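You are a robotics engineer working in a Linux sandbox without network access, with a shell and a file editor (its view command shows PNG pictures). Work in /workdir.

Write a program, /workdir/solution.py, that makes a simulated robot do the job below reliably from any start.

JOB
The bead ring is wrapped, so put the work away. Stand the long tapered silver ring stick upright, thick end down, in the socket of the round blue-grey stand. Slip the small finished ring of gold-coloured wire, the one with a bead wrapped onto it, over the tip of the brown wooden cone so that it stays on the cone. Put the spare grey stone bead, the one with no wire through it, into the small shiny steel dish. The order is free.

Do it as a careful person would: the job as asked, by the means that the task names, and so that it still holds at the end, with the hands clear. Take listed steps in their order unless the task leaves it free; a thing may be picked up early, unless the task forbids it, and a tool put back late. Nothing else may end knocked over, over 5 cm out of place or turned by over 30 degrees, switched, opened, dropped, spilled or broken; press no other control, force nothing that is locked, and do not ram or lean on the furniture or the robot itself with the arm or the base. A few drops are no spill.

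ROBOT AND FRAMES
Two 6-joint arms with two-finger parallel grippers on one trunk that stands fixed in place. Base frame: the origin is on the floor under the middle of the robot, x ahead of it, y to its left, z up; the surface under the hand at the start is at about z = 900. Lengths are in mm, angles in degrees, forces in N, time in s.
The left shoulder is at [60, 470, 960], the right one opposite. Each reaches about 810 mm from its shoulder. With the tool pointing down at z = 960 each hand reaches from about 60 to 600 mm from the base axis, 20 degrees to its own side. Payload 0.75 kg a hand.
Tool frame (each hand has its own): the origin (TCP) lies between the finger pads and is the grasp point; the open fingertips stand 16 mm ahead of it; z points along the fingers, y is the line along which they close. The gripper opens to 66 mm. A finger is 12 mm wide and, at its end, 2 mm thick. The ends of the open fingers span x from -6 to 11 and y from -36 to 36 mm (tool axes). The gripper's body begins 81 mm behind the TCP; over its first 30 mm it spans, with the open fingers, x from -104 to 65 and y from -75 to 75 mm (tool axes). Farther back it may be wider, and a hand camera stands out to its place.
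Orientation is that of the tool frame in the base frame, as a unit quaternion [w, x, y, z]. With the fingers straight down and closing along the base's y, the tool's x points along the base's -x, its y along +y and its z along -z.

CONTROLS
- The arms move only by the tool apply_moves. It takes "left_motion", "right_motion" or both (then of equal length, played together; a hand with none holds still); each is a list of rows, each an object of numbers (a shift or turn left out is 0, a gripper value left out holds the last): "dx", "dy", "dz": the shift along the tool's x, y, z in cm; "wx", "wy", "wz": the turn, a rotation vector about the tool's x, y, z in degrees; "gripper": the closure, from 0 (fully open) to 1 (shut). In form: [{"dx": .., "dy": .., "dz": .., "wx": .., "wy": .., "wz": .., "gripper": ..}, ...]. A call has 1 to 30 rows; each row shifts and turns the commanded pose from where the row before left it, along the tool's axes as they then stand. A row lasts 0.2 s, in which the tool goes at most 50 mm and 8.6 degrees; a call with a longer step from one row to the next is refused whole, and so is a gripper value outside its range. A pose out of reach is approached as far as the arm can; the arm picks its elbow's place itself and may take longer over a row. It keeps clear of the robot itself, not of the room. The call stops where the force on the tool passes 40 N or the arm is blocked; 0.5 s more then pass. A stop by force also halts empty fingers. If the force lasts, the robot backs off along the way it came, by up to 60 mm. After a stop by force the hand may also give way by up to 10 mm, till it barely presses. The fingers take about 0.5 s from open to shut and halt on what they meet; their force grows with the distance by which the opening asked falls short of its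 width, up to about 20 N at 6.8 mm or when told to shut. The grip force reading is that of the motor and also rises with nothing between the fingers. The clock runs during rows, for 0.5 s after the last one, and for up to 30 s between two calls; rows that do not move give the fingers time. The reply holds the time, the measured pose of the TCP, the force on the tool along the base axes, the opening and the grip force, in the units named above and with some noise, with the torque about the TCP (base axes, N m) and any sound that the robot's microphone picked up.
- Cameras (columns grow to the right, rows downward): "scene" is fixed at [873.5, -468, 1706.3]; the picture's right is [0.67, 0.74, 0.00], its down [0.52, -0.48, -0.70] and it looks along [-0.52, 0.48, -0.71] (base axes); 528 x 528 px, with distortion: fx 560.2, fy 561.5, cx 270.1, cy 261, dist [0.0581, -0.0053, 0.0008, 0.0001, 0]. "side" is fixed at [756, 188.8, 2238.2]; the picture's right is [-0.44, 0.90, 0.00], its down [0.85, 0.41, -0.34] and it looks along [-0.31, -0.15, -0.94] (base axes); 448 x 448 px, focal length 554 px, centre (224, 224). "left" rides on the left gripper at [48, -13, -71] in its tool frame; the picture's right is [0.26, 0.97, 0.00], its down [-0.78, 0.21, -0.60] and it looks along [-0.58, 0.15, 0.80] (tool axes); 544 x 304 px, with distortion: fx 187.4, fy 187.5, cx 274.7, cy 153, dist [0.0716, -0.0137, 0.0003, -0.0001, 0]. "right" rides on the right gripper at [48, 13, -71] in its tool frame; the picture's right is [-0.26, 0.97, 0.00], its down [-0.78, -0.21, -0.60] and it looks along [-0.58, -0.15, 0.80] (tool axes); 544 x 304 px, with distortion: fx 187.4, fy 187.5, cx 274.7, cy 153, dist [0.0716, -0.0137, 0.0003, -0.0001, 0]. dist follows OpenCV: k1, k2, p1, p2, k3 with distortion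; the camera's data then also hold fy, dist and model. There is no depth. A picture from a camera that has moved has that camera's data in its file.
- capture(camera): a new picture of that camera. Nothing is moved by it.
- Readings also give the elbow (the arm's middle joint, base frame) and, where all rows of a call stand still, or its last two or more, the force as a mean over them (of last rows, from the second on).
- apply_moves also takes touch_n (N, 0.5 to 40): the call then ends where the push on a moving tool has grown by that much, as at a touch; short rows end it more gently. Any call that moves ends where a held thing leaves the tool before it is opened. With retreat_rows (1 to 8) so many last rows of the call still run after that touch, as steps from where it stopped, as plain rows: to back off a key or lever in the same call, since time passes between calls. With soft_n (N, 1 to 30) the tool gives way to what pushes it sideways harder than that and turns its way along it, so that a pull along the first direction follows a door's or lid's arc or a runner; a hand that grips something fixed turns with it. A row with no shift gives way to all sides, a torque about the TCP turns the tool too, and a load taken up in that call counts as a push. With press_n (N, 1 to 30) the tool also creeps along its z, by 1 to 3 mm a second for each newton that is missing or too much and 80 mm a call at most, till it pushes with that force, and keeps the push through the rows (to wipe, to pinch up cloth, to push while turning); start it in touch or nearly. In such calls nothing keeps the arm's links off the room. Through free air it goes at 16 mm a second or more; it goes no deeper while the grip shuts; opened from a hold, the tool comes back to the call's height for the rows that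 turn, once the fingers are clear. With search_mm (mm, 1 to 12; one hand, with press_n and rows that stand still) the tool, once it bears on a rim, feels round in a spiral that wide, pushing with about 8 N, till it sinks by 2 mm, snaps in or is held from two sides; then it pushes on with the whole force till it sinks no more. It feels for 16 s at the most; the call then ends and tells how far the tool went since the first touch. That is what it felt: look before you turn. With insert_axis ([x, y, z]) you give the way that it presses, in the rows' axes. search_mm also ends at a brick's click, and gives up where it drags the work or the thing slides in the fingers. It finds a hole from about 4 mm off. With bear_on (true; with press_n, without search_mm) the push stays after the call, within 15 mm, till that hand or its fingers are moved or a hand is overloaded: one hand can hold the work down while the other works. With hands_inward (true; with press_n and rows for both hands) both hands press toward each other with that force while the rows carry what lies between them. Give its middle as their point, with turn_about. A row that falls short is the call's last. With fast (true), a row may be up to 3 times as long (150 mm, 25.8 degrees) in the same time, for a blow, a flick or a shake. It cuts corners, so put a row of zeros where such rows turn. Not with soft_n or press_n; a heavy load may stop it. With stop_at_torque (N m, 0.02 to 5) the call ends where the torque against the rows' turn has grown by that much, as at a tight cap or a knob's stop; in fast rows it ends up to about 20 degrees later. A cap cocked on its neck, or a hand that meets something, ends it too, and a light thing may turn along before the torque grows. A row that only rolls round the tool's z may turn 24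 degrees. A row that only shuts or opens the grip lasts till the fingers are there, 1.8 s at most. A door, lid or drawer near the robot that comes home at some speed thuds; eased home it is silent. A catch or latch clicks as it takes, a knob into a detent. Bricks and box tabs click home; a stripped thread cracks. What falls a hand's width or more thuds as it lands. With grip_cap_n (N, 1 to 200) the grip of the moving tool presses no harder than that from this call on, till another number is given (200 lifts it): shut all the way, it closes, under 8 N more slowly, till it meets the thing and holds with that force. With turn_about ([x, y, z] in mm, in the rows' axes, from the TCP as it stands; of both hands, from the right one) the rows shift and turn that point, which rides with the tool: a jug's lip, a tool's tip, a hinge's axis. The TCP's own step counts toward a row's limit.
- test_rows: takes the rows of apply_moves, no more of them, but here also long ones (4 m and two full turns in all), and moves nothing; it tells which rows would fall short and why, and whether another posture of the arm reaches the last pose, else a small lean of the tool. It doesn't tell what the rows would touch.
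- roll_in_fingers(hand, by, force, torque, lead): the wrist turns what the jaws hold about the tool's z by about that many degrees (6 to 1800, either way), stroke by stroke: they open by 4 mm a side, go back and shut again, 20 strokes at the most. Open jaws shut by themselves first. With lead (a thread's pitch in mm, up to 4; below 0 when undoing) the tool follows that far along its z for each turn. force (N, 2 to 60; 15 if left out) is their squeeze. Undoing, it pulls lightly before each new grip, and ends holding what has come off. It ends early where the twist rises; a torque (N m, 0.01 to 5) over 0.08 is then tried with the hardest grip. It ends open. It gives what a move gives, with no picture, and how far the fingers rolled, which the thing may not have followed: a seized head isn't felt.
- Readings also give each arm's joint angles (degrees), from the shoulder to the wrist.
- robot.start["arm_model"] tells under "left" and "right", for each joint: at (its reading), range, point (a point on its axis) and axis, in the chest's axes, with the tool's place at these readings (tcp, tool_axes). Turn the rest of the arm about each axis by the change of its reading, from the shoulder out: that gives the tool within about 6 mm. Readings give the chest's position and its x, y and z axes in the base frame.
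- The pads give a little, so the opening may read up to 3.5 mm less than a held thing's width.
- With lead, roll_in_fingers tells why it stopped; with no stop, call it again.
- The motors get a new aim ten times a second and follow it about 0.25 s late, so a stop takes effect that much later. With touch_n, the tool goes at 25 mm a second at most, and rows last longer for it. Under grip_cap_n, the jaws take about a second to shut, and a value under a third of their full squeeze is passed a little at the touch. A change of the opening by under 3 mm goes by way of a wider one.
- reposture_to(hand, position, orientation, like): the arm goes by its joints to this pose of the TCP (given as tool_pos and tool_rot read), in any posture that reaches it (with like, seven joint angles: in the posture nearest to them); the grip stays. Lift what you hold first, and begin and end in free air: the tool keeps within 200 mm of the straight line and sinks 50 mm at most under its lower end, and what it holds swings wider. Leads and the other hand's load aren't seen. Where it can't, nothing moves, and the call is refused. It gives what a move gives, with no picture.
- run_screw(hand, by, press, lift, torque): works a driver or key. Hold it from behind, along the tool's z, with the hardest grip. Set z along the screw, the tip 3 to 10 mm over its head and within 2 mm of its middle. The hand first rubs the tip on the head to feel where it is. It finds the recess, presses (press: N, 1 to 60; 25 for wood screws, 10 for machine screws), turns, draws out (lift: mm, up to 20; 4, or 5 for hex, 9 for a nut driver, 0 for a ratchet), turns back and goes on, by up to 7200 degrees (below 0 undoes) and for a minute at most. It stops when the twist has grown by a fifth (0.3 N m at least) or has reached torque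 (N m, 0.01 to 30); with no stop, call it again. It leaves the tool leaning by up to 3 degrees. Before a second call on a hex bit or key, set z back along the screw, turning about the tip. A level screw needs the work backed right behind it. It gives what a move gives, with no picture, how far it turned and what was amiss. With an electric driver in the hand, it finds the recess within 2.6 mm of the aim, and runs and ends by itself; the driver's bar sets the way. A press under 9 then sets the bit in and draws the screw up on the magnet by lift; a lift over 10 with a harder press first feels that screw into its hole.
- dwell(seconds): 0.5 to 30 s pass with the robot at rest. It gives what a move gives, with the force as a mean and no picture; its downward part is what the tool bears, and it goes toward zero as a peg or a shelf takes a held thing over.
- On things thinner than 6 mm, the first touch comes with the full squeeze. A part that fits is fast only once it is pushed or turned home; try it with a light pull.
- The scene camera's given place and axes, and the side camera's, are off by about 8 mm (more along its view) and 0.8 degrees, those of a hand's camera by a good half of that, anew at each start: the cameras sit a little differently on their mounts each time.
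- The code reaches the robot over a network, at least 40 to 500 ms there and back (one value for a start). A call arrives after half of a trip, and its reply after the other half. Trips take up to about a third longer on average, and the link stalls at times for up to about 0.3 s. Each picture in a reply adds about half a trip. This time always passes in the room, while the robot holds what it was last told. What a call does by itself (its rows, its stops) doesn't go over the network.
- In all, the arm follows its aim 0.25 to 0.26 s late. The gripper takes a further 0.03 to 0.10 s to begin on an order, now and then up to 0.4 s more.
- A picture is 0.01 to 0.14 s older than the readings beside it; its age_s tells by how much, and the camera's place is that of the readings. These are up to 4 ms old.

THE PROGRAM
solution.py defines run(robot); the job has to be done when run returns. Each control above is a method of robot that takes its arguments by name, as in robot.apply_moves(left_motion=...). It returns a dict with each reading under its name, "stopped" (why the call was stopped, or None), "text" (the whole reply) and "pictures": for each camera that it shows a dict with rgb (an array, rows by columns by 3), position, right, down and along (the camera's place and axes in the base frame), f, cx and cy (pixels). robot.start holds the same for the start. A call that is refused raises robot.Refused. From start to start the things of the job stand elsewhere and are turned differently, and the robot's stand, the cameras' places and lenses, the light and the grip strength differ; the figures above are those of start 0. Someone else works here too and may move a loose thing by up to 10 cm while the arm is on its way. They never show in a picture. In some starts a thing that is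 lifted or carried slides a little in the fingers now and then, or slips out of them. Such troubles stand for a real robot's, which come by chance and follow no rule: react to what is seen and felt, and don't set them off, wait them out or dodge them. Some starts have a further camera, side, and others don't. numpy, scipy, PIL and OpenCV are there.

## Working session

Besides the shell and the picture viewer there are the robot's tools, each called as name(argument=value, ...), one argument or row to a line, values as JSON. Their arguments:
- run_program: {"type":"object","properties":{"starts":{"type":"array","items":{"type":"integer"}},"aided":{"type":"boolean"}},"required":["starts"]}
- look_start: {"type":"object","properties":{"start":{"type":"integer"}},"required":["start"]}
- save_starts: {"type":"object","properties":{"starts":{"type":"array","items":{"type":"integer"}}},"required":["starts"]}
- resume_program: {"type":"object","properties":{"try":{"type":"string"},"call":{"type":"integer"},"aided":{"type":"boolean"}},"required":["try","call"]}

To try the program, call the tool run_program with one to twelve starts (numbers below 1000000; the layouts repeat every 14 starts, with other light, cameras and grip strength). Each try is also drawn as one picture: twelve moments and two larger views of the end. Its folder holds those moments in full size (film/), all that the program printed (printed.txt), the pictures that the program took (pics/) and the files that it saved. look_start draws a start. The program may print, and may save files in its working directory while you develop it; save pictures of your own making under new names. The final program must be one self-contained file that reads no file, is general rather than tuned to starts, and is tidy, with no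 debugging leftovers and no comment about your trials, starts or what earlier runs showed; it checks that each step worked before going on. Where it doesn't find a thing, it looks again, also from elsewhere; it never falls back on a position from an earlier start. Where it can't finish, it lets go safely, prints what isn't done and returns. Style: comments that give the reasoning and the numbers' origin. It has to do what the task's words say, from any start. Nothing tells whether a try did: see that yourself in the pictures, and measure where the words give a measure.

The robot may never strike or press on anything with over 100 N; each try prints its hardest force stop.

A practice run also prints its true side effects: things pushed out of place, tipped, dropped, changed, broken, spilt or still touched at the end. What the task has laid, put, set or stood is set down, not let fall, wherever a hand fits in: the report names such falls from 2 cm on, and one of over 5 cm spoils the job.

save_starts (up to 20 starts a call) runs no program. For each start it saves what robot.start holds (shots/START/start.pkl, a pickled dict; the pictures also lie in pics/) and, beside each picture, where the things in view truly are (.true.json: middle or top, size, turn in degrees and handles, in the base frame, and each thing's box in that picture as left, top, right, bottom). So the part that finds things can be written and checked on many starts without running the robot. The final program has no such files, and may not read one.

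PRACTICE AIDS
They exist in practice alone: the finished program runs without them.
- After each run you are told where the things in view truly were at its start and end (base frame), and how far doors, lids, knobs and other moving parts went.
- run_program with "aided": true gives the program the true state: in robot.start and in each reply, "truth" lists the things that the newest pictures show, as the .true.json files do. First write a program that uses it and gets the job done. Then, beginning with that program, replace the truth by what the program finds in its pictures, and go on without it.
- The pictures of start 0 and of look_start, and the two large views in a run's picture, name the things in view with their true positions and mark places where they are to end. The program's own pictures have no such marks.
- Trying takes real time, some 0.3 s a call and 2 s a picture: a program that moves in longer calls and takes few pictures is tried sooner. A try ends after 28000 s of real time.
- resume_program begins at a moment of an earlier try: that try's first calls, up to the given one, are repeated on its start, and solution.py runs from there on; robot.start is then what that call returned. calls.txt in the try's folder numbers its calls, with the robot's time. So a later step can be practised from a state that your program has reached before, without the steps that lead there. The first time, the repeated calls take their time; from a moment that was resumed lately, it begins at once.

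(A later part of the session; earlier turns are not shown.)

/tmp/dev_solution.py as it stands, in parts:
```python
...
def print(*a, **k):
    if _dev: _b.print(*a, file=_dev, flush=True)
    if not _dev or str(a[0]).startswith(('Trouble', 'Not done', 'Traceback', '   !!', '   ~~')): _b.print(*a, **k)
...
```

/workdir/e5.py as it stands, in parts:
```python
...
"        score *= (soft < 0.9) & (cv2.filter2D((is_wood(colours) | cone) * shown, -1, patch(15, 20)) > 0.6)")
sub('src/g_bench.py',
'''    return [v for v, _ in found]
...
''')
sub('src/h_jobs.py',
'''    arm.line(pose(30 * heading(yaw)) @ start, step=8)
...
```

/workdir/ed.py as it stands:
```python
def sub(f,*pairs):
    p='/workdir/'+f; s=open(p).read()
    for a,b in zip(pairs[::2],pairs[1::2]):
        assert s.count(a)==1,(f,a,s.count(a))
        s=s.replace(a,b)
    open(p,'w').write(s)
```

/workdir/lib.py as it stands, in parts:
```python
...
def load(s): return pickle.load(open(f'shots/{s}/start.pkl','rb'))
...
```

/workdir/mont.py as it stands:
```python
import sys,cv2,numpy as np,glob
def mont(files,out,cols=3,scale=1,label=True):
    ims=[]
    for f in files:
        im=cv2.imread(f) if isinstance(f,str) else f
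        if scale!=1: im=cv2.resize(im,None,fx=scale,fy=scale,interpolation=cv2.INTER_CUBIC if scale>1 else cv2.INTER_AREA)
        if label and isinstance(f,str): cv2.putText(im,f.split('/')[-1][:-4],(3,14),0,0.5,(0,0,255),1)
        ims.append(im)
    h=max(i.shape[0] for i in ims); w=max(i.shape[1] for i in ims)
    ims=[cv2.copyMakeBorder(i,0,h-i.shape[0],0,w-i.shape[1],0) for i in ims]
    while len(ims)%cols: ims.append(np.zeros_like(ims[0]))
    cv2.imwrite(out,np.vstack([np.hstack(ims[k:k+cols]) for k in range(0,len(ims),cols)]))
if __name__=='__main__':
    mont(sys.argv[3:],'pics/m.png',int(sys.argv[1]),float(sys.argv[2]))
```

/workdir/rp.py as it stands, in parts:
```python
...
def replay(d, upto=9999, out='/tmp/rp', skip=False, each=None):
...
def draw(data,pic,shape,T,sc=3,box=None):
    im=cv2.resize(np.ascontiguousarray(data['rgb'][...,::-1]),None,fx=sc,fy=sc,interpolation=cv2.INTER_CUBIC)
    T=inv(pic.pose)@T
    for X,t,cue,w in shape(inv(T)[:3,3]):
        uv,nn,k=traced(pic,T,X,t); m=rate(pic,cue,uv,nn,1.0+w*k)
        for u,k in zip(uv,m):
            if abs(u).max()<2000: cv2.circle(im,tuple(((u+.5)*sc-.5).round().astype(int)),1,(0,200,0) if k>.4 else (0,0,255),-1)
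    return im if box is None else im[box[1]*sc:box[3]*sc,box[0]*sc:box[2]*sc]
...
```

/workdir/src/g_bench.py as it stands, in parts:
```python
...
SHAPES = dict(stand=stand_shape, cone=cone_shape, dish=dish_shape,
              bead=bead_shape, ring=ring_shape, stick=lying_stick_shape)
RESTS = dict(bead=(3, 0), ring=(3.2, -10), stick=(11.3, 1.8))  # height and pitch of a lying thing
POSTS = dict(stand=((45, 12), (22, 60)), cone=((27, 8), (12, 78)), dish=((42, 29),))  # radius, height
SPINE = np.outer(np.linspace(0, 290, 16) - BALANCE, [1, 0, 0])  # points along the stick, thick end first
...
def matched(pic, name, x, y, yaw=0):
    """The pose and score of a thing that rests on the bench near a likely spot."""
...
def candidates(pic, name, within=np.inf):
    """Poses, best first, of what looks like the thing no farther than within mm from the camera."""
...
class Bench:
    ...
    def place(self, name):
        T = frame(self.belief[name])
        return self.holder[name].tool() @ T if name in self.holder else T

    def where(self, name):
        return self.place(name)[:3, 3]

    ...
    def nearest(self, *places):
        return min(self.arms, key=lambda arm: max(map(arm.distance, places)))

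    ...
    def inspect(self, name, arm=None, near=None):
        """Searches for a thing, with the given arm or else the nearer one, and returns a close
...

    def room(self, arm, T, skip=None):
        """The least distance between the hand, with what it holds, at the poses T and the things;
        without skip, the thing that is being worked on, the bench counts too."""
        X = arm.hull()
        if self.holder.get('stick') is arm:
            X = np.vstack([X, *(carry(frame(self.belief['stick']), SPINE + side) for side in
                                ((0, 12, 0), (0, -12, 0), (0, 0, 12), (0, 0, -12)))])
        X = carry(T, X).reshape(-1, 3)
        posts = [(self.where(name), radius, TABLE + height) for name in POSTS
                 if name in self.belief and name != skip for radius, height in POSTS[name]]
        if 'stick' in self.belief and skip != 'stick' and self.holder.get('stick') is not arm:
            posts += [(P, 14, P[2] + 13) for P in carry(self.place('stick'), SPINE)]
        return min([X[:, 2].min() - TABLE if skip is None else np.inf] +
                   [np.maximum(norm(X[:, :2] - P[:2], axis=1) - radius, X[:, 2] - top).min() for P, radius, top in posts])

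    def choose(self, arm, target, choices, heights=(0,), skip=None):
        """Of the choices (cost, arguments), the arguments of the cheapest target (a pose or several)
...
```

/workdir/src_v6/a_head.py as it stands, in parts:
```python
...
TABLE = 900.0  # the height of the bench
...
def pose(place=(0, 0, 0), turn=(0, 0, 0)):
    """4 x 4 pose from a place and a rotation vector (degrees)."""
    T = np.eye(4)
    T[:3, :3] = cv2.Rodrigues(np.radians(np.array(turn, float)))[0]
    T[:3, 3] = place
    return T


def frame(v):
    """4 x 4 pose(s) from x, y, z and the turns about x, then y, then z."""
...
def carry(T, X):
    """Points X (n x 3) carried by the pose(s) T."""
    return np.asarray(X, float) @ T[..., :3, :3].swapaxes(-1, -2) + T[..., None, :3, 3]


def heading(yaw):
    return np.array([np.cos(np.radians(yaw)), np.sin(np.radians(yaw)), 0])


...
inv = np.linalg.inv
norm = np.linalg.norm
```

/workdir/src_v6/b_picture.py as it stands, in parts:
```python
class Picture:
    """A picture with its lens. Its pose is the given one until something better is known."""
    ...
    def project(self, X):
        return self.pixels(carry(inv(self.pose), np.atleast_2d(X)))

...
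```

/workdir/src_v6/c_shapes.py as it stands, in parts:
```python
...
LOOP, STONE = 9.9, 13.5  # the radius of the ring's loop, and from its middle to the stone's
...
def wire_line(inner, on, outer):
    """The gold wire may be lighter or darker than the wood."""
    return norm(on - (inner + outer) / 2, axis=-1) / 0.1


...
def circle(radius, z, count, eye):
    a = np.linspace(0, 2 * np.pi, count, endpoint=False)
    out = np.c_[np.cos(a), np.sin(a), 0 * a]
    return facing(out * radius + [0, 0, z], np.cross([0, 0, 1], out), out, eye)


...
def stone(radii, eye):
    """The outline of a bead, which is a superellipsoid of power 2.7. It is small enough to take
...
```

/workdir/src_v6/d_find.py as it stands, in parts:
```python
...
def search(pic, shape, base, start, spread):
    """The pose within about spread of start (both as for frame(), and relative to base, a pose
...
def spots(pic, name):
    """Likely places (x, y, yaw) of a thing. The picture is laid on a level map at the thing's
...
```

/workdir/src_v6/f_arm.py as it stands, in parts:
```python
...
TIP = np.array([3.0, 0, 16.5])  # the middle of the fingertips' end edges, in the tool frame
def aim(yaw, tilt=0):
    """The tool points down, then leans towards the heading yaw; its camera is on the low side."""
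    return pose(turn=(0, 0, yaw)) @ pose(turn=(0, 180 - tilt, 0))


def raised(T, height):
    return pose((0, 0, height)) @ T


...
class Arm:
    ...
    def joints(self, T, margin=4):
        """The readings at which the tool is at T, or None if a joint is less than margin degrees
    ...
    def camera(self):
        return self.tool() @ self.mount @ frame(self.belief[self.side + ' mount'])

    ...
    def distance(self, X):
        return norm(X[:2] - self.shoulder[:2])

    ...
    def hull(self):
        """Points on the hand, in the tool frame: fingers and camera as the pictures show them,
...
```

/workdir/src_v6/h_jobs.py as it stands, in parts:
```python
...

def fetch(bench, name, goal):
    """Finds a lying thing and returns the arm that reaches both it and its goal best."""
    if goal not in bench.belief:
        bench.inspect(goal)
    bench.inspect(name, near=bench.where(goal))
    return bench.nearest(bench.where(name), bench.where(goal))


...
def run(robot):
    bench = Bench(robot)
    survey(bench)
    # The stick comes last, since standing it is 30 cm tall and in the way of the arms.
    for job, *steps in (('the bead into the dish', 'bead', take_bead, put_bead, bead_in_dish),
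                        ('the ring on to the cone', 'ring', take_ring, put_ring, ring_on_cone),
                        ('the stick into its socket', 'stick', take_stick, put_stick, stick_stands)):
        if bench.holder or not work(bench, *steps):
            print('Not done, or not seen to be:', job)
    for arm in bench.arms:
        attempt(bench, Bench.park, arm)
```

View /workdir/pics/m.png

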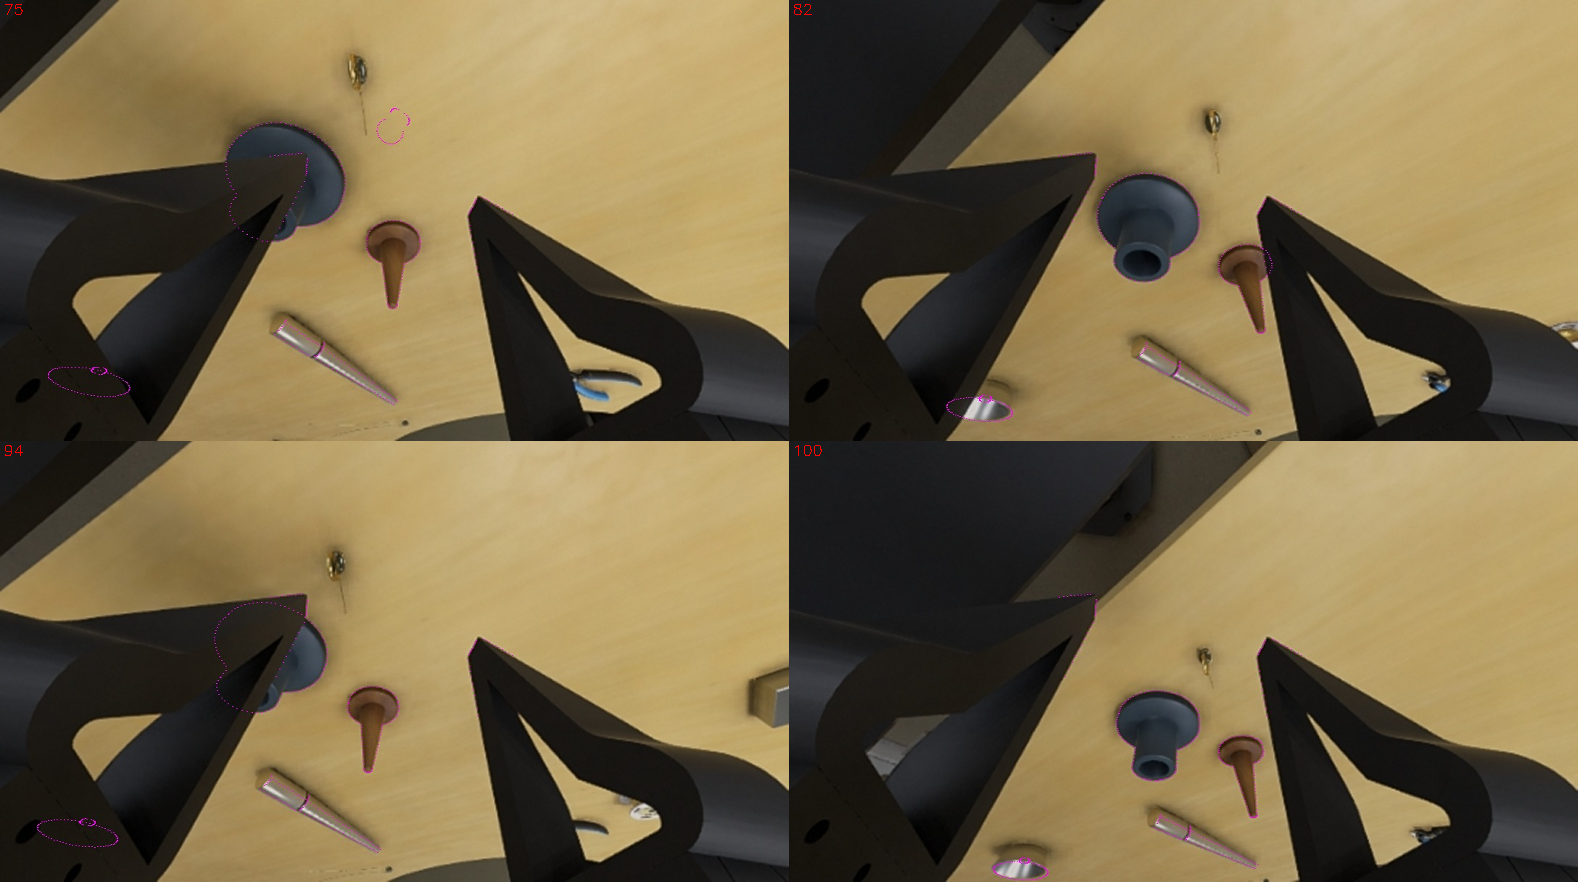

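```bash
cd /workdir && python3 - <<'E'
import cv2,numpy as np
from mont import mont
ims=[]
for f,(x,y) in (('100',(247,50)),('107',(293,85)),('121',(232,85)),('128',(287,150))):
    im=cv2.imread(f'runs/020_start66/pics/{f}_left.png')
    ims.append(cv2.resize(im[max(0,y-30):y+50,x-30:x+30],None,fx=6,fy=6,interpolation=cv2.INTER_CUBIC))
mont(ims,'pics/m.png',4)
E
cat rp.py; cat dev/wrap.py
```

```text
"""replay(dir, upto): rebuilds the belief from a logged run with the present source."""
import glob, os, re, sys, pickle
exec(''.join(open(f).read() for f in sorted(glob.glob('/workdir/src/[a-z]_*.py')))+open('/workdir/dev/wrap.py').read())
from mont import mont
def replay(d, upto=9999, out='/tmp/rp', skip=False, each=None):
    log=pickle.load(open(f'/workdir/runs/{d}/log.pkl','rb'))
    names={int(m[1]):eval(m[2]) for m in re.finditer(r'LOOK (\d+) . (\(.*?\))',open(glob.glob(f'/workdir/runs/{d}/dev.txt').pop() if os.path.exists(f'/workdir/runs/{d}/dev.txt') else f'/workdir/runs/{d}/printed.txt').read())}
    class R:
        start=log[0][2]; Refused=Exception
        def capture(s,camera): return s.now
    r=R(); LOG.clear(); LOG.append(log[0]); b=Bench(r); os.makedirs(out,exist_ok=True); os.chdir(out)
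    for i,(n,kw,rep) in enumerate(log[1:upto+1],1):
        LOG.append((n,{},rep))
        if n=='capture':
            r.now=rep
            if i in names:
                a=b.arms[kw['camera']=='right']
                if skip and i==upto: a.reading=Picture(rep['pictures'][a.side]).pose@inv(a.mount); break
                b.look(a,*[n for n in names[i] if not (n=='stick' and b.holder.get(n) is a)])
                if each: each(i,b,a,rep)
        else:
            for a in b.arms: a.read(rep)
        for e,name,side in kw.get('events',[]):
            if e=='hold': b.hold(name,b.arms[side=='right']); print('HOLD',name,carry(b.holder[name].tool(),[TIP]))
            elif e=='release': b.release(name)
            elif e=='relay': b.lay(name,b.belief[name])
            elif name in b.holder: b.release(name); b.lay(name,b.belief[name])
    os.chdir('/workdir')
    return b,log
def true_of(rep):
    t=rep['truth']; return {x['name']:x for x in (t['things'] if isinstance(t,dict) else t)}
def draw(data,pic,shape,T,sc=3,box=None):
    im=cv2.resize(np.ascontiguousarray(data['rgb'][...,::-1]),None,fx=sc,fy=sc,interpolation=cv2.INTER_CUBIC)
    T=inv(pic.pose)@T
    for X,t,cue,w in shape(inv(T)[:3,3]):
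        uv,nn,k=traced(pic,T,X,t); m=rate(pic,cue,uv,nn,1.0+w*k)
        for u,k in zip(uv,m):
            if abs(u).max()<2000: cv2.circle(im,tuple(((u+.5)*sc-.5).round().astype(int)),1,(0,200,0) if k>.4 else (0,0,255),-1)
    return im if box is None else im[box[1]*sc:box[3]*sc,box[0]*sc:box[2]*sc]
if __name__=='__main__':
    replay(sys.argv[1],int(sys.argv[2]) if len(sys.argv)>2 else 9999)


# ================= development wrapper
import pickle, time as _time, traceback, os
np.set_printoptions(suppress=True, linewidth=220, precision=2)
LOG = []
import builtins as _b, sys as _sys
_dev = open('dev.txt', 'w') if not _sys.argv[0].startswith(('rp', 't')) else None
def print(*a, **k):
    if _dev: _b.print(*a, file=_dev, flush=True)
    if not _dev or str(a[0]).startswith(('Trouble', 'Not done', 'Traceback', '   !!', '   ~~')): _b.print(*a, **k)
class Spy:
    def __init__(s, robot):
        s._r = robot; s.start = robot.start; s.Refused = robot.Refused; LOG.append(('start', {}, robot.start)); s.t = 0
    def __getattr__(s, n):
        def f(**kw):
            r = getattr(s._r, n)(**kw); LOG.append((n, kw, r)); s.t = r.get('time', s.t)
            if r.get('stopped'): print('   !! stopped', r['stopped'])
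            for k in r:
                if 'sound' in k or 'hear' in k: print('   ~~', k, r[k])
            return r
        return f
_say = []
_search = search
def search(pic, shape, base, start, spread):
    v, sc = _search(pic, shape, base, start, spread)
    inner = [c.cell_contents for c in (getattr(shape, '__closure__', None) or ()) if callable(c.cell_contents)]
    n = getattr((inner + [shape])[0], '__name__', '?').replace('_shape', '').replace('shape', 'fing')
    if sc > 0.4 or not (np.any(start) or np.max(spread) == 14): _say.append(f"{n}{'*' if np.any(start) or np.max(spread) == 14 else ''}:{sc:.2f}")
    return v, sc
_fit = Belief.fit
def fit(self, pic, shape, seen, T):
    T0 = seen(); x0 = self.x.copy(); P = self.P.copy()
    ok = _fit(self, pic, shape, seen, T)
    d = self.x - x0
    m = d @ np.linalg.pinv(P, 1e-10, hermitian=True) @ d if ok else -1
    X, uv, nn = matches(pic, shape, seen(), 1.5)
    rms = np.sqrt(np.mean(((pic.pixels(carry(seen(), X)) - uv) * nn).sum(-1) ** 2)) if len(X) else -1
    _say.append(f"[{'m%.0f' % m if ok else 'NO'} d{norm((seen() - T0)[:3, 3]):.1f} n{len(X)} r{rms:.2f}]")
    return ok
Belief.fit = fit
_look = Bench.look
def overlay(bench, arm, data, file, sc=2):
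    pic = Picture(data); pic.pose = arm.camera()
    im = cv2.resize(np.ascontiguousarray(data['rgb'][..., ::-1]), None, fx=sc, fy=sc, interpolation=cv2.INTER_CUBIC)
    todo = [(raised_stick_shape if n == 'stick' and abs(bench.place(n)[2, 3] - 911.3) > 2 else SHAPES[n], bench.place(n)) for n in SHAPES if n in bench.belief]
    todo.append((lambda e: fingers_shape(arm.gap), arm.tool()))
    for shape, T in todo:
        T = inv(pic.pose) @ T
        for X, t, cue, w in shape(inv(T)[:3, 3]):
            if len(X) == 0: continue
            for u in pic.pixels(carry(T, X)):
                if abs(u).max() < 2000:
                    a = ((u + .5) * sc - .5).round().astype(int)
                    im[max(a[1], 0):max(a[1] + 1, 0), max(a[0], 0):max(a[0] + 2, 0)] = (255, 0, 255)
    cv2.imwrite(file, im, [cv2.IMWRITE_JPEG_QUALITY, 92])
def look(self, arm, *names, **kw):
    _say.clear(); t0 = _time.process_time()
    r = _look(self, arm, *names, **kw)
    n = len(LOG) - 1; LOG[-1][1]['names'] = names
    print(f"  LOOK {n} {arm.side[0]} {names} {'ok' if r else 'MISS'} {_time.process_time() - t0:.1f}s", *_say)
    if r and 'stick' in self.holder and 'stand' in names: print('   OFFSET', carry(self.place('stick'), SPINE)[0] - self.where('stand') - (0, 0, RIM), 'axis', self.place('stick')[:3, 0] * 57.3, 'held', self.belief['stick'], 'stand', self.where('stand'))
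    overlay(self, arm, LOG[-1][2]['pictures'][arm.side], f'o{n:03d}.jpg')
    return r
Bench.look = look
_follow = Arm.follow
def follow(self, path, **kw):
    import sys
    who = sys._getframe(1).f_code.co_name + '<' + sys._getframe(2).f_code.co_name
    q0 = self.q
    try: _follow(self, path, **kw)
    finally:
        r = LOG[-1][2]; goal = self.forward(path[-1] + self.error())
        if VERBOSE: print(f"{len(LOG) - 1:3d} {self.side[0]} t={self.bench.robot.t:.0f} {who:22s} to={goal[:3, 3].round(0)} err={(self.tool() - goal)[:3, 3].round(1)} res={(self.q - path[-1]).round(1)} sag={self.sag.round(1)} f={np.array(r.get(self.side + '_mean force', r.get(self.side + '_force', 0))).round(0)} gap={self.gap}")
Arm.follow = follow
_grip = Arm.grip
def grip(self, *a, **kw):
    _grip(self, *a, **kw); print(f"{len(LOG) - 1:3d} {self.side[0]} GRIP {a} gap={self.gap} gf={LOG[-1][2][self.side + '_grip_force']} tip={carry(self.tool(), [TIP])[0].round(1)}")
Arm.grip = grip
_hold = Bench.hold
def hold(self, name, arm):
    LOG[-1][1].setdefault('events', []).append(('hold', name, arm.side)); _hold(self, name, arm)
Bench.hold = hold
_release = Bench.release
def release(self, name):
    LOG[-1][1].setdefault('events', []).append(('release', name, '')); _release(self, name)
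Bench.release = release
_lay = Bench.lay
def lay(self, name, v):
    import sys
    if sys._getframe(1).f_code.co_name != 'spot': LOG[-1][1].setdefault('events', []).append(('relay', name, ''))
    _lay(self, name, v)
Bench.lay = lay
_finds = finds
def finds(pic, shape, T, spread):
    v, sc = _finds(pic, shape, T, spread); print('   FINDS', v, round(sc, 2)); return v, sc
_init = Bench.__init__
BENCH = []
def init(self, robot):
    _init(self, robot); BENCH.append(self)
Bench.__init__ = init
VERBOSE = True
_run = run
def run(robot):
    try: _run(Spy(robot))
    except Exception: print(traceback.format_exc())
    finally:
        if BENCH:
            b = BENCH[-1].belief
            for n, i in b.slots.items(): print(n, b[n], np.sqrt(np.abs(np.diag(b.P)[i])))
        print('CPU', _time.process_time())
        pickle.dump(LOG, open('log.pkl', 'wb'))
```

View /workdir/pics/m.png

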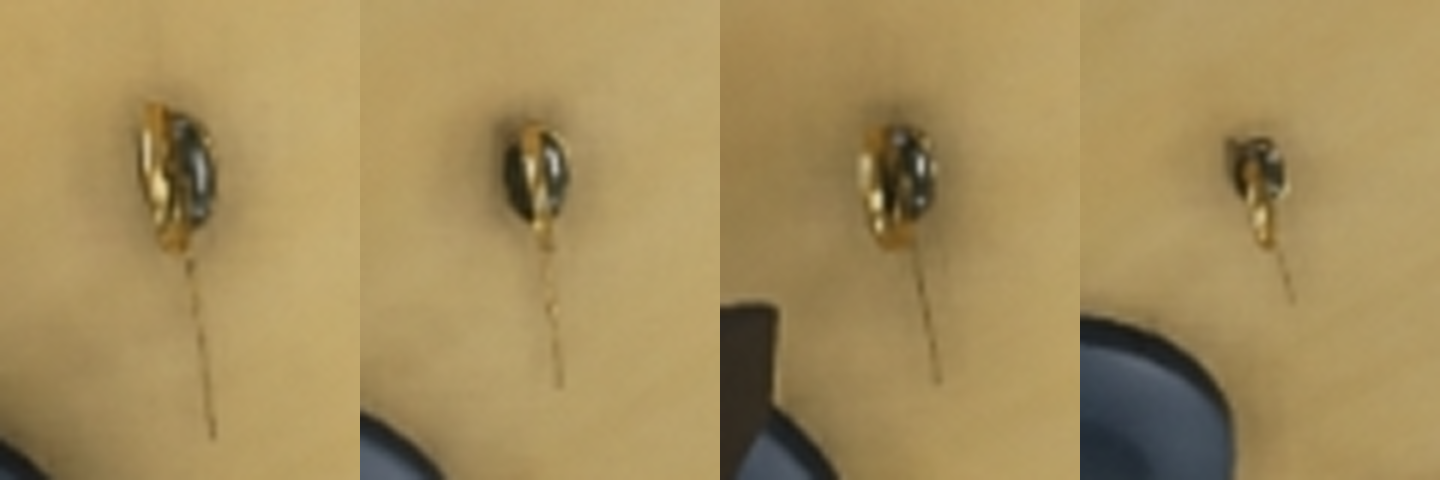

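```bash
cd /workdir && cat > t66.py <<'E'
from rp import *
import builtins
def each(i,b,a,rep):
    if i<74 or i>125: return
    pic=Picture(rep['pictures'][a.side]); pic.pose=a.camera()
    sp=[s for s in spots(pic,'bead') if norm(s[:2]-(321,174))<15]
    out=[]
    for s in sp:
        v,sc=matched(pic,'bead',*s); r=matched(pic,'ring',*v[:2])[1]
        out.append((v[[0,1,5]].round(0),round(sc,2),round(r,2)))
    builtins.print('>>',i,round(norm(pic.pose[:3,3]-(321,174,900))),out,[v[[0,1,5]].round(0) for v in candidates(pic,'bead',320)])
b,log=replay('020_start66',125,each=each)
a=b.arms[0]
for tilt in (0,10,20,30,40,50,60):
    r=[d for d in range(400,850,5) if all(a.joints(raised(pose(np.r_[(a.shoulder+d*heading(-45))[:2],952+h]),0)@aim(-45,tilt)@pose(-TIP),11) is not None for h in (0,50))]
    builtins.print('>>',tilt,max(r))
E
timeout 550 python3 t66.py | grep '>>'
```

```text
>> 75 212 [(array([324., 172., -36.]), np.float64(0.3), np.float64(0.44))] []
>> 80 208 [] []
>> 82 214 [(array([324., 169.,  77.]), np.float64(0.53), np.float64(0.37))] []
>> 84 212 [] []
>> 86 222 [] []
>> 88 448 [] []
>> 91 796 [] []
>> 94 221 [(array([324., 170., -44.]), np.float64(0.66), np.float64(0.45))] [array([324., 170., -44.])]
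>> 96 210 [(array([321., 167., -28.]), np.float64(0.37), np.float64(0.29))] []
>> 98 225 [] []
>> 100 252 [(array([323., 170.,  14.]), np.float64(0.61), np.float64(0.48))] [array([323., 170.,  14.])]
>> 102 259 [(array([322., 172., -49.]), np.float64(0.48), np.float64(0.4))] []
>> 104 237 [(array([323., 168.,   7.]), np.float64(0.65), np.float64(0.38))] [array([323., 168.,   7.])]
>> 106 261 [] []
>> 108 230 [] []
>> 110 297 [(array([324., 169., -33.]), np.float64(0.72), np.float64(0.27))] [array([324., 169., -33.])]
>> 112 254 [] []
>> 114 208 [] []
>> 116 227 [] []
>> 118 259 [] []
>> 120 301 [] []
>> 122 315 [(array([322., 173., -13.]), np.float64(0.48), np.float64(0.47))] []
>> 124 312 [] []
>> 0 525
>> 10 560
>> 20 605
>> 30 645
>> 40 685
>> 50 720
>> 60 750
```

```bash
cd /workdir && cat > t66.py <<'E'
from rp import *
import builtins,rp
P=[]
def each(i,b,a,rep):
    pic=Picture(rep['pictures'][a.side]); pic.pose=a.camera(); P.append((i,rep['pictures'][a.side],pic.pose))
b,log=replay('020_start66',135,each=each)
pickle.dump(P,open('/tmp/p66.pkl','wb'))
E
timeout 550 python3 t66.py >/dev/null
cat > t66b.py <<'E'
from rp import *
import builtins,rp
P=pickle.load(open('/tmp/p66.pkl','rb'))
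def gold_line(inner,on,outer):
    return wire_line(inner,on,outer)
def standing_shape(eye):
    X,t=circle(LOOP,0,24,eye)
    keep=X[:,1]>-7
    loop=[A[keep][:,[0,2,1]] for A in (X,t)]
    tail=np.linspace((12,0,0),(40,0,0),20),np.tile((1.,0,0),(20,1))
    return [(*stone((7.5,5.5,3),eye),shade_edge,0),(loop[0]+(0,0,STONE),loop[1],gold_line,0.7),(*tail,wire_line,0.2)]
rp.SHAPES['standing']=standing_shape; rp.RESTS['standing']=(3,0)
ims=[]
for i,data,T in P:
    pic=Picture(data); pic.pose=T
    for s in spots(pic,'ring'):
        if norm(T[:3,3]-(*s[:2],900))>320: continue
        x,y,yaw=s
        v,sc=search(pic,standing_shape,inv(T)@pose((x,y,TABLE)),(0,0,3,0,0,0),(4,4,0,0,0,180))
        v[:2]+=(x,y); v[2]+=900
        builtins.print('>>',i,round(norm(T[:3,3]-v[:3])),v[[0,1,5]].round(0),round(sc,2),'ring',round(matched(pic,'ring',x,y)[1],2))
        if norm(s[:2]-(321,174))<15 and i>60:
            u=pic.project(v[:3])[0].astype(int); im=draw(data,pic,standing_shape,frame(v),5,(max(u[0]-30,0),max(u[1]-25,0),u[0]+30,u[1]+50)); cv2.putText(im,str(i),(3,14),0,0.5,(0,0,255),1); ims.append(im)
mont(ims,'pics/m.png',5)
E
timeout 500 python3 t66b.py | grep '>>'
```

```text
>> 3 288 [358. -74.  34.] 0.44 ring 0.4
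>> 3 235 [ 509.   98. -164.] 0.61 ring 0.3
>> 3 207 [455. 137.   3.] 0.38 ring 0.19
>> 3 213 [456.  86. 148.] 0.28 ring 0.06
>> 5 241 [446. 135.   7.] 0.45 ring 0.16
>> 8 283 [501. -69. -99.] 0.45 ring 0.15
>> 8 271 [440. 116.  65.] 0.51 ring 0.26
>> 14 217 [357. -78. -20.] 0.5 ring 0.44
>> 16 130 [360. -76.  72.] 0.58 ring 0.5
>> 16 222 [504. -79.  -2.] 0.68 ring 0.25
>> 20 202 [501. -76.  -3.] 0.64 ring 0.33
>> 33 206 [451. 142.  -4.] 0.41 ring 0.15
>> 35 223 [458.  85. 129.] 0.33 ring 0.11
>> 35 219 [454. 138.  11.] 0.42 ring 0.16
>> 37 230 [455. 142. -11.] 0.39 ring 0.13
>> 37 296 [535.  73. 160.] 0.62 ring 0.35
>> 43 221 [ 245.  273. -125.] 0.43 ring 0.76
>> 43 211 [221. 356. -82.] 0.54 ring 0.2
>> 45 132 [248. 274. 170.] 0.57 ring 0.88
>> 49 98 [250. 275. -30.] 0.55 ring 0.8
>> 52 127 [254. 261. -36.] 0.68 ring 0.54
>> 57 217 [458. 144. -18.] 0.38 ring 0.17
>> 60 226 [438. 114.  65.] 0.42 ring 0.12
>> 60 221 [459.  86.  90.] 0.42 ring 0.1
>> 63 210 [ 455.  140. -158.] 0.33 ring 0.21
>> 65 245 [447. 137.   9.] 0.45 ring 0.17
>> 68 278 [439. 121.  49.] 0.48 ring 0.19
>> 68 290 [ 501.  -69. -106.] 0.45 ring 0.14
>> 70 289 [441. 101.  95.] 0.41 ring 0.3
>> 75 210 [326. 171. -30.] 0.61 ring 0.44
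>> 80 235 [446. 131.  26.] 0.36 ring 0.13
>> 80 300 [534.  79. 114.] 0.39 ring 0.3
>> 82 212 [324. 169. -26.] 0.73 ring 0.37
>> 84 216 [448. 139.   4.] 0.42 ring 0.17
>> 84 226 [461.  89. 154.] 0.3 ring 0.09
>> 86 204 [455. 138.   8.] 0.36 ring 0.19
>> 94 220 [323. 170. -27.] 0.72 ring 0.45
>> 96 206 [322. 167. -22.] 0.64 ring 0.28
>> 96 264 [453.  87. 119.] 0.39 ring 0.21
>> 100 251 [322. 170. -26.] 0.8 ring 0.47
>> 102 257 [323. 174.  57.] 0.51 ring 0.38
>> 104 235 [323. 168. -16.] 0.66 ring 0.39
>> 108 252 [441. 117.  72.] 0.38 ring 0.24
>> 108 269 [ 473.   99. -125.] 0.35 ring 0.31
>> 110 295 [320. 172. -50.] 0.73 ring 0.51
>> 114 215 [479.  94.  34.] 0.24 ring 0.19
>> 114 256 [ 537.  132. -148.] 0.47 ring 0.23
>> 114 199 [441. 111. -85.] 0.26 ring 0.17
>> 120 321 [560. 548.  17.] 0.45 ring 0.2
>> 122 312 [322. 175. -31.] 0.56 ring 0.5
>> 128 251 [214. 559. -90.] 0.51 ring 0.25
>> 128 218 [222. 479. -84.] 0.38 ring 0.21
```

View /workdir/pics/m.png

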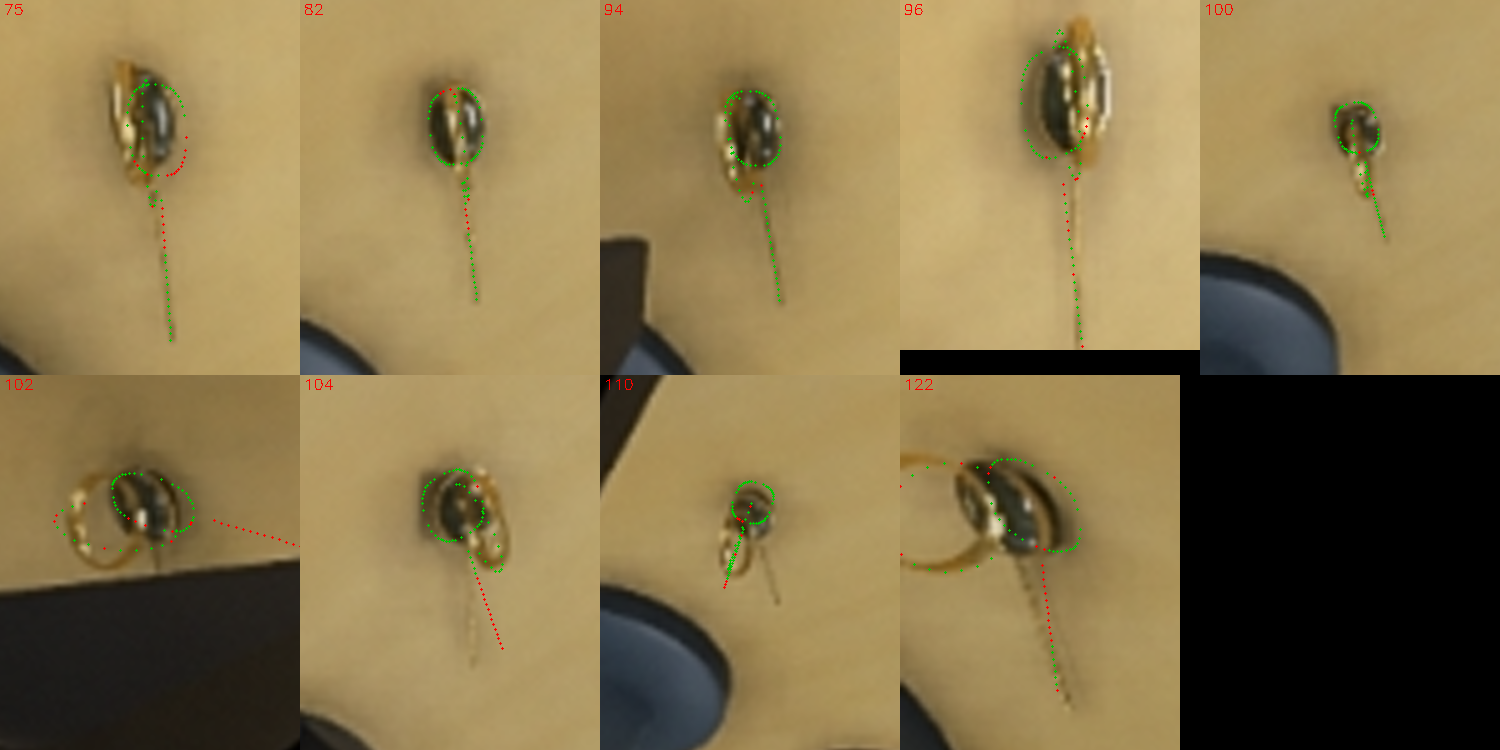

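```bash
cd /workdir && cat > t66b.py <<'E'
from rp import *
import builtins,rp
P=pickle.load(open('/tmp/p66.pkl','rb'))
def gold_line(inner,on,outer):
    return wire_line(inner,on,outer)
def standing_shape(eye):
    X,t=circle(LOOP,0,24,eye)
    keep=X[:,1]>-7
    loop=[A[keep][:,[0,2,1]] for A in (X,t)]
    tail=np.linspace((12,0,0),(40,0,0),30),np.tile((1.,0,0),(30,1))
    return [(*stone((7.5,5.5,3),eye),grey_edge,0),(loop[0]+(0,0,STONE),loop[1],gold_line,0.7),(*tail,wire_line,0.2)]
ims=[]
for i,data,T in P:
    pic=Picture(data); pic.pose=T
    for s in spots(pic,'ring'):
        if norm(T[:3,3]-(*s[:2],900))>320: continue
        x,y,yaw=s
        v,sc=search(pic,standing_shape,inv(T)@pose((x,y,TABLE)),(0,0,3.5,0,0,0),(4,4,0,0,0,180))
        v,sc=search(pic,standing_shape,inv(T)@pose((x,y,TABLE)),v,(2,2,0,25,0,25))
        v[:2]+=(x,y); v[2]+=900
        if sc>0.45 or norm(s[:2]-(321,174))<15:
            builtins.print('>>',i,round(norm(T[:3,3]-v[:3])),v[[0,1,3,5]].round(0),round(sc,2),'ring',round(matched(pic,'ring',x,y)[1],2))
            u=pic.project(v[:3])[0].astype(int); im=draw(data,pic,standing_shape,frame(v),4,(max(u[0]-30,0),max(u[1]-25,0),u[0]+30,u[1]+50)); cv2.putText(im,str(i),(3,14),0,0.5,(0,0,255),1); ims.append(im)
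mont(ims,'pics/m.png',6)
E
timeout 500 python3 t66b.py | grep '>>'
```

```text
>> 3 287 [357. -74. -35.  12.] 0.48 ring 0.4
>> 14 218 [360. -76.  -9. 163.] 0.51 ring 0.44
>> 16 130 [361. -75.  -9.  76.] 0.6 ring 0.5
>> 16 221 [503. -79.   1.  -3.] 0.58 ring 0.25
>> 20 205 [504. -79.  -0.  -2.] 0.6 ring 0.33
>> 37 294 [533.  74.  -3. 161.] 0.45 ring 0.35
>> 45 132 [249. 273. -31. 169.] 0.8 ring 0.88
>> 49 98 [248. 273.  22. -25.] 0.62 ring 0.8
>> 52 126 [248. 261. -14. -30.] 0.67 ring 0.54
>> 75 209 [324. 171.  -2. -28.] 0.52 ring 0.44
>> 82 212 [324. 169.   2. -26.] 0.62 ring 0.37
>> 94 220 [324. 170. -10. -27.] 0.65 ring 0.45
>> 96 206 [322. 166.  -4. -19.] 0.47 ring 0.28
>> 100 251 [322. 170.  -3. -25.] 0.69 ring 0.47
>> 102 257 [323. 172. -16. -55.] 0.46 ring 0.38
>> 104 234 [322. 168.   2. -16.] 0.48 ring 0.39
>> 110 296 [322. 172.  -8. -45.] 0.67 ring 0.51
>> 122 315 [322. 171. -20. -62.] 0.54 ring 0.5
```

View /workdir/pics/m.png

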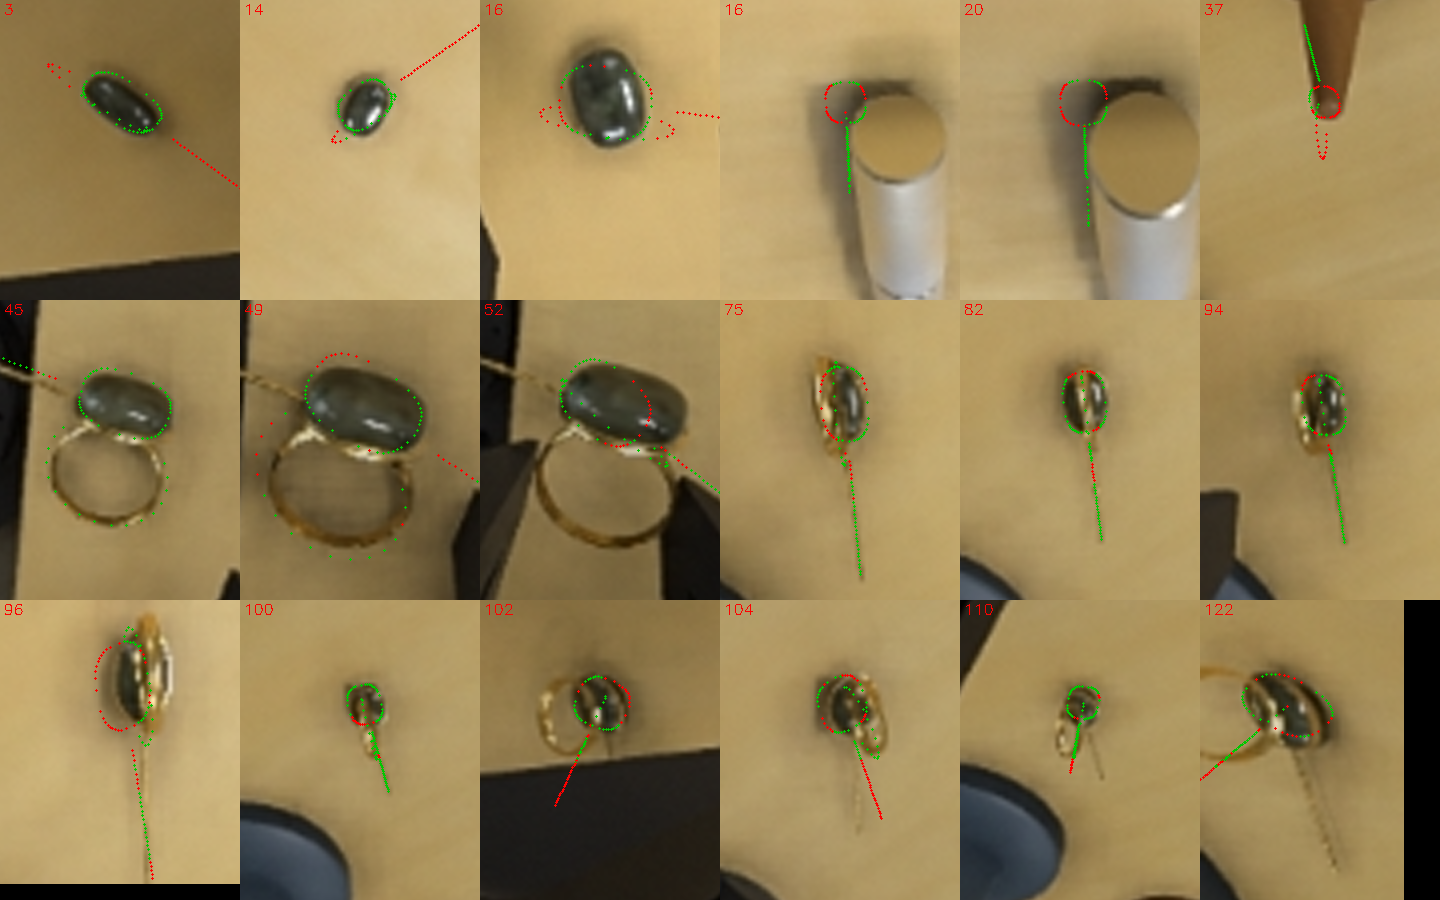

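```bash
cd /workdir && python3 - <<'E'
from ed import sub
sub('src/g_bench.py', '''    def room(self, arm, T, skip=None):
        """The least distance between the hand, with what it holds, at the poses T and the things;
        without skip, the thing that is being worked on, the bench counts too."""
        X = arm.hull()
        if self.holder.get('stick') is arm:
            X = np.vstack([X, *(carry(frame(self.belief['stick']), SPINE + side) for side in
                                ((0, 12, 0), (0, -12, 0), (0, 0, 12), (0, 0, -12)))])
        X = carry(T, X).reshape(-1, 3)
        posts = [(self.where(name), radius, TABLE + height) for name in POSTS
                 if name in self.belief and name != skip for radius, height in POSTS[name]]
        if 'stick' in self.belief and skip != 'stick' and self.holder.get('stick') is not arm:
            posts += [(P, 14, P[2] + 13) for P in carry(self.place('stick'), SPINE)]
        return min([X[:, 2].min() - TABLE if skip is None else np.inf] +
                   [np.maximum(norm(X[:, :2] - P[:2], axis=1) - radius, X[:, 2] - top).min() for P, radius, top in posts])
''', '''    def clearance(self, X, *skip):
        """The least distance between the points X and the larger things, but for those to skip."""
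        X = np.reshape(X, (-1, 3))
        posts = [(self.where(name), radius, TABLE + height) for name in POSTS
                 if name in self.belief and name not in skip for radius, height in POSTS[name]]
        if 'stick' in self.belief and 'stick' not in skip:
            posts += [(P, 14, P[2] + 13) for P in carry(self.place('stick'), SPINE)]
        return min((np.maximum(norm(X[:, :2] - P[:2], axis=1) - radius, X[:, 2] - top).min()
                    for P, radius, top in posts), default=np.inf)

    def room(self, arm, T, skip=None):
        """The clearance of the hand, with what it holds, at the poses T. Without skip, the thing
        that is being worked on, the bench counts too."""
        X, held = arm.hull(), [name for name in self.holder if self.holder[name] is arm]
        if 'stick' in held:
            X = np.vstack([X, *(carry(frame(self.belief['stick']), SPINE + side) for side in
                                ((0, 12, 0), (0, -12, 0), (0, 0, 12), (0, 0, -12)))])
        X = carry(T, X)
        return min(self.clearance(X, skip, *held), np.inf if skip else X[..., 2].min() - TABLE)
''')
sub('src/h_jobs.py', '''def fetch(bench, name, goal):
    """Finds a lying thing and returns the arm that reaches both it and its goal best."""
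    if goal not in bench.belief:
        bench.inspect(goal)
    bench.inspect(name, near=bench.where(goal))
    return bench.nearest(bench.where(name), bench.where(goal))
''', '''def fetch(bench, name, goal, target, choices):
    """Finds a lying thing. Returns the arm that reaches both it and its goal best, unless only the
    other one gets at the target. A hand may lean more to put a thing down, which gains 50 mm."""
    if goal not in bench.belief:
        bench.inspect(goal)
    X = bench.where(goal)
    bench.inspect(name, near=X)
    arms = sorted(bench.arms, key=lambda arm: max(arm.distance(bench.where(name)), arm.distance(X) - 50))
    able = (arm for arm in arms if bench.choose(arm, target, choices, (0, 35), name) is not None)
    return next(able, bench.nearest(bench.where(name)))
''')
E
grep -n "fetch(\|nearest(" src/*.py
```

```text
src/g_bench.py:70:    def nearest(self, *places):
src/g_bench.py:75:        return X[0] > EDGE - 15 and (name not in SMALL or self.nearest(X).distance(X) < 690)
src/g_bench.py:219:                pic = self.view(name, X, arm or self.nearest(X))
src/h_jobs.py:18:def fetch(bench, name, goal, target, choices):
src/h_jobs.py:27:    return next(able, bench.nearest(bench.where(name)))
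src/h_jobs.py:116:    arm = fetch(bench, 'bead', 'dish')
src/h_jobs.py:152:    arm = fetch(bench, 'ring', 'cone')
src/h_jobs.py:193:    return bool(shows(bench.view('cone', X, bench.other(bench.nearest(X)))))
src/h_jobs.py:246:    arm = fetch(bench, 'stick', 'stand')
```

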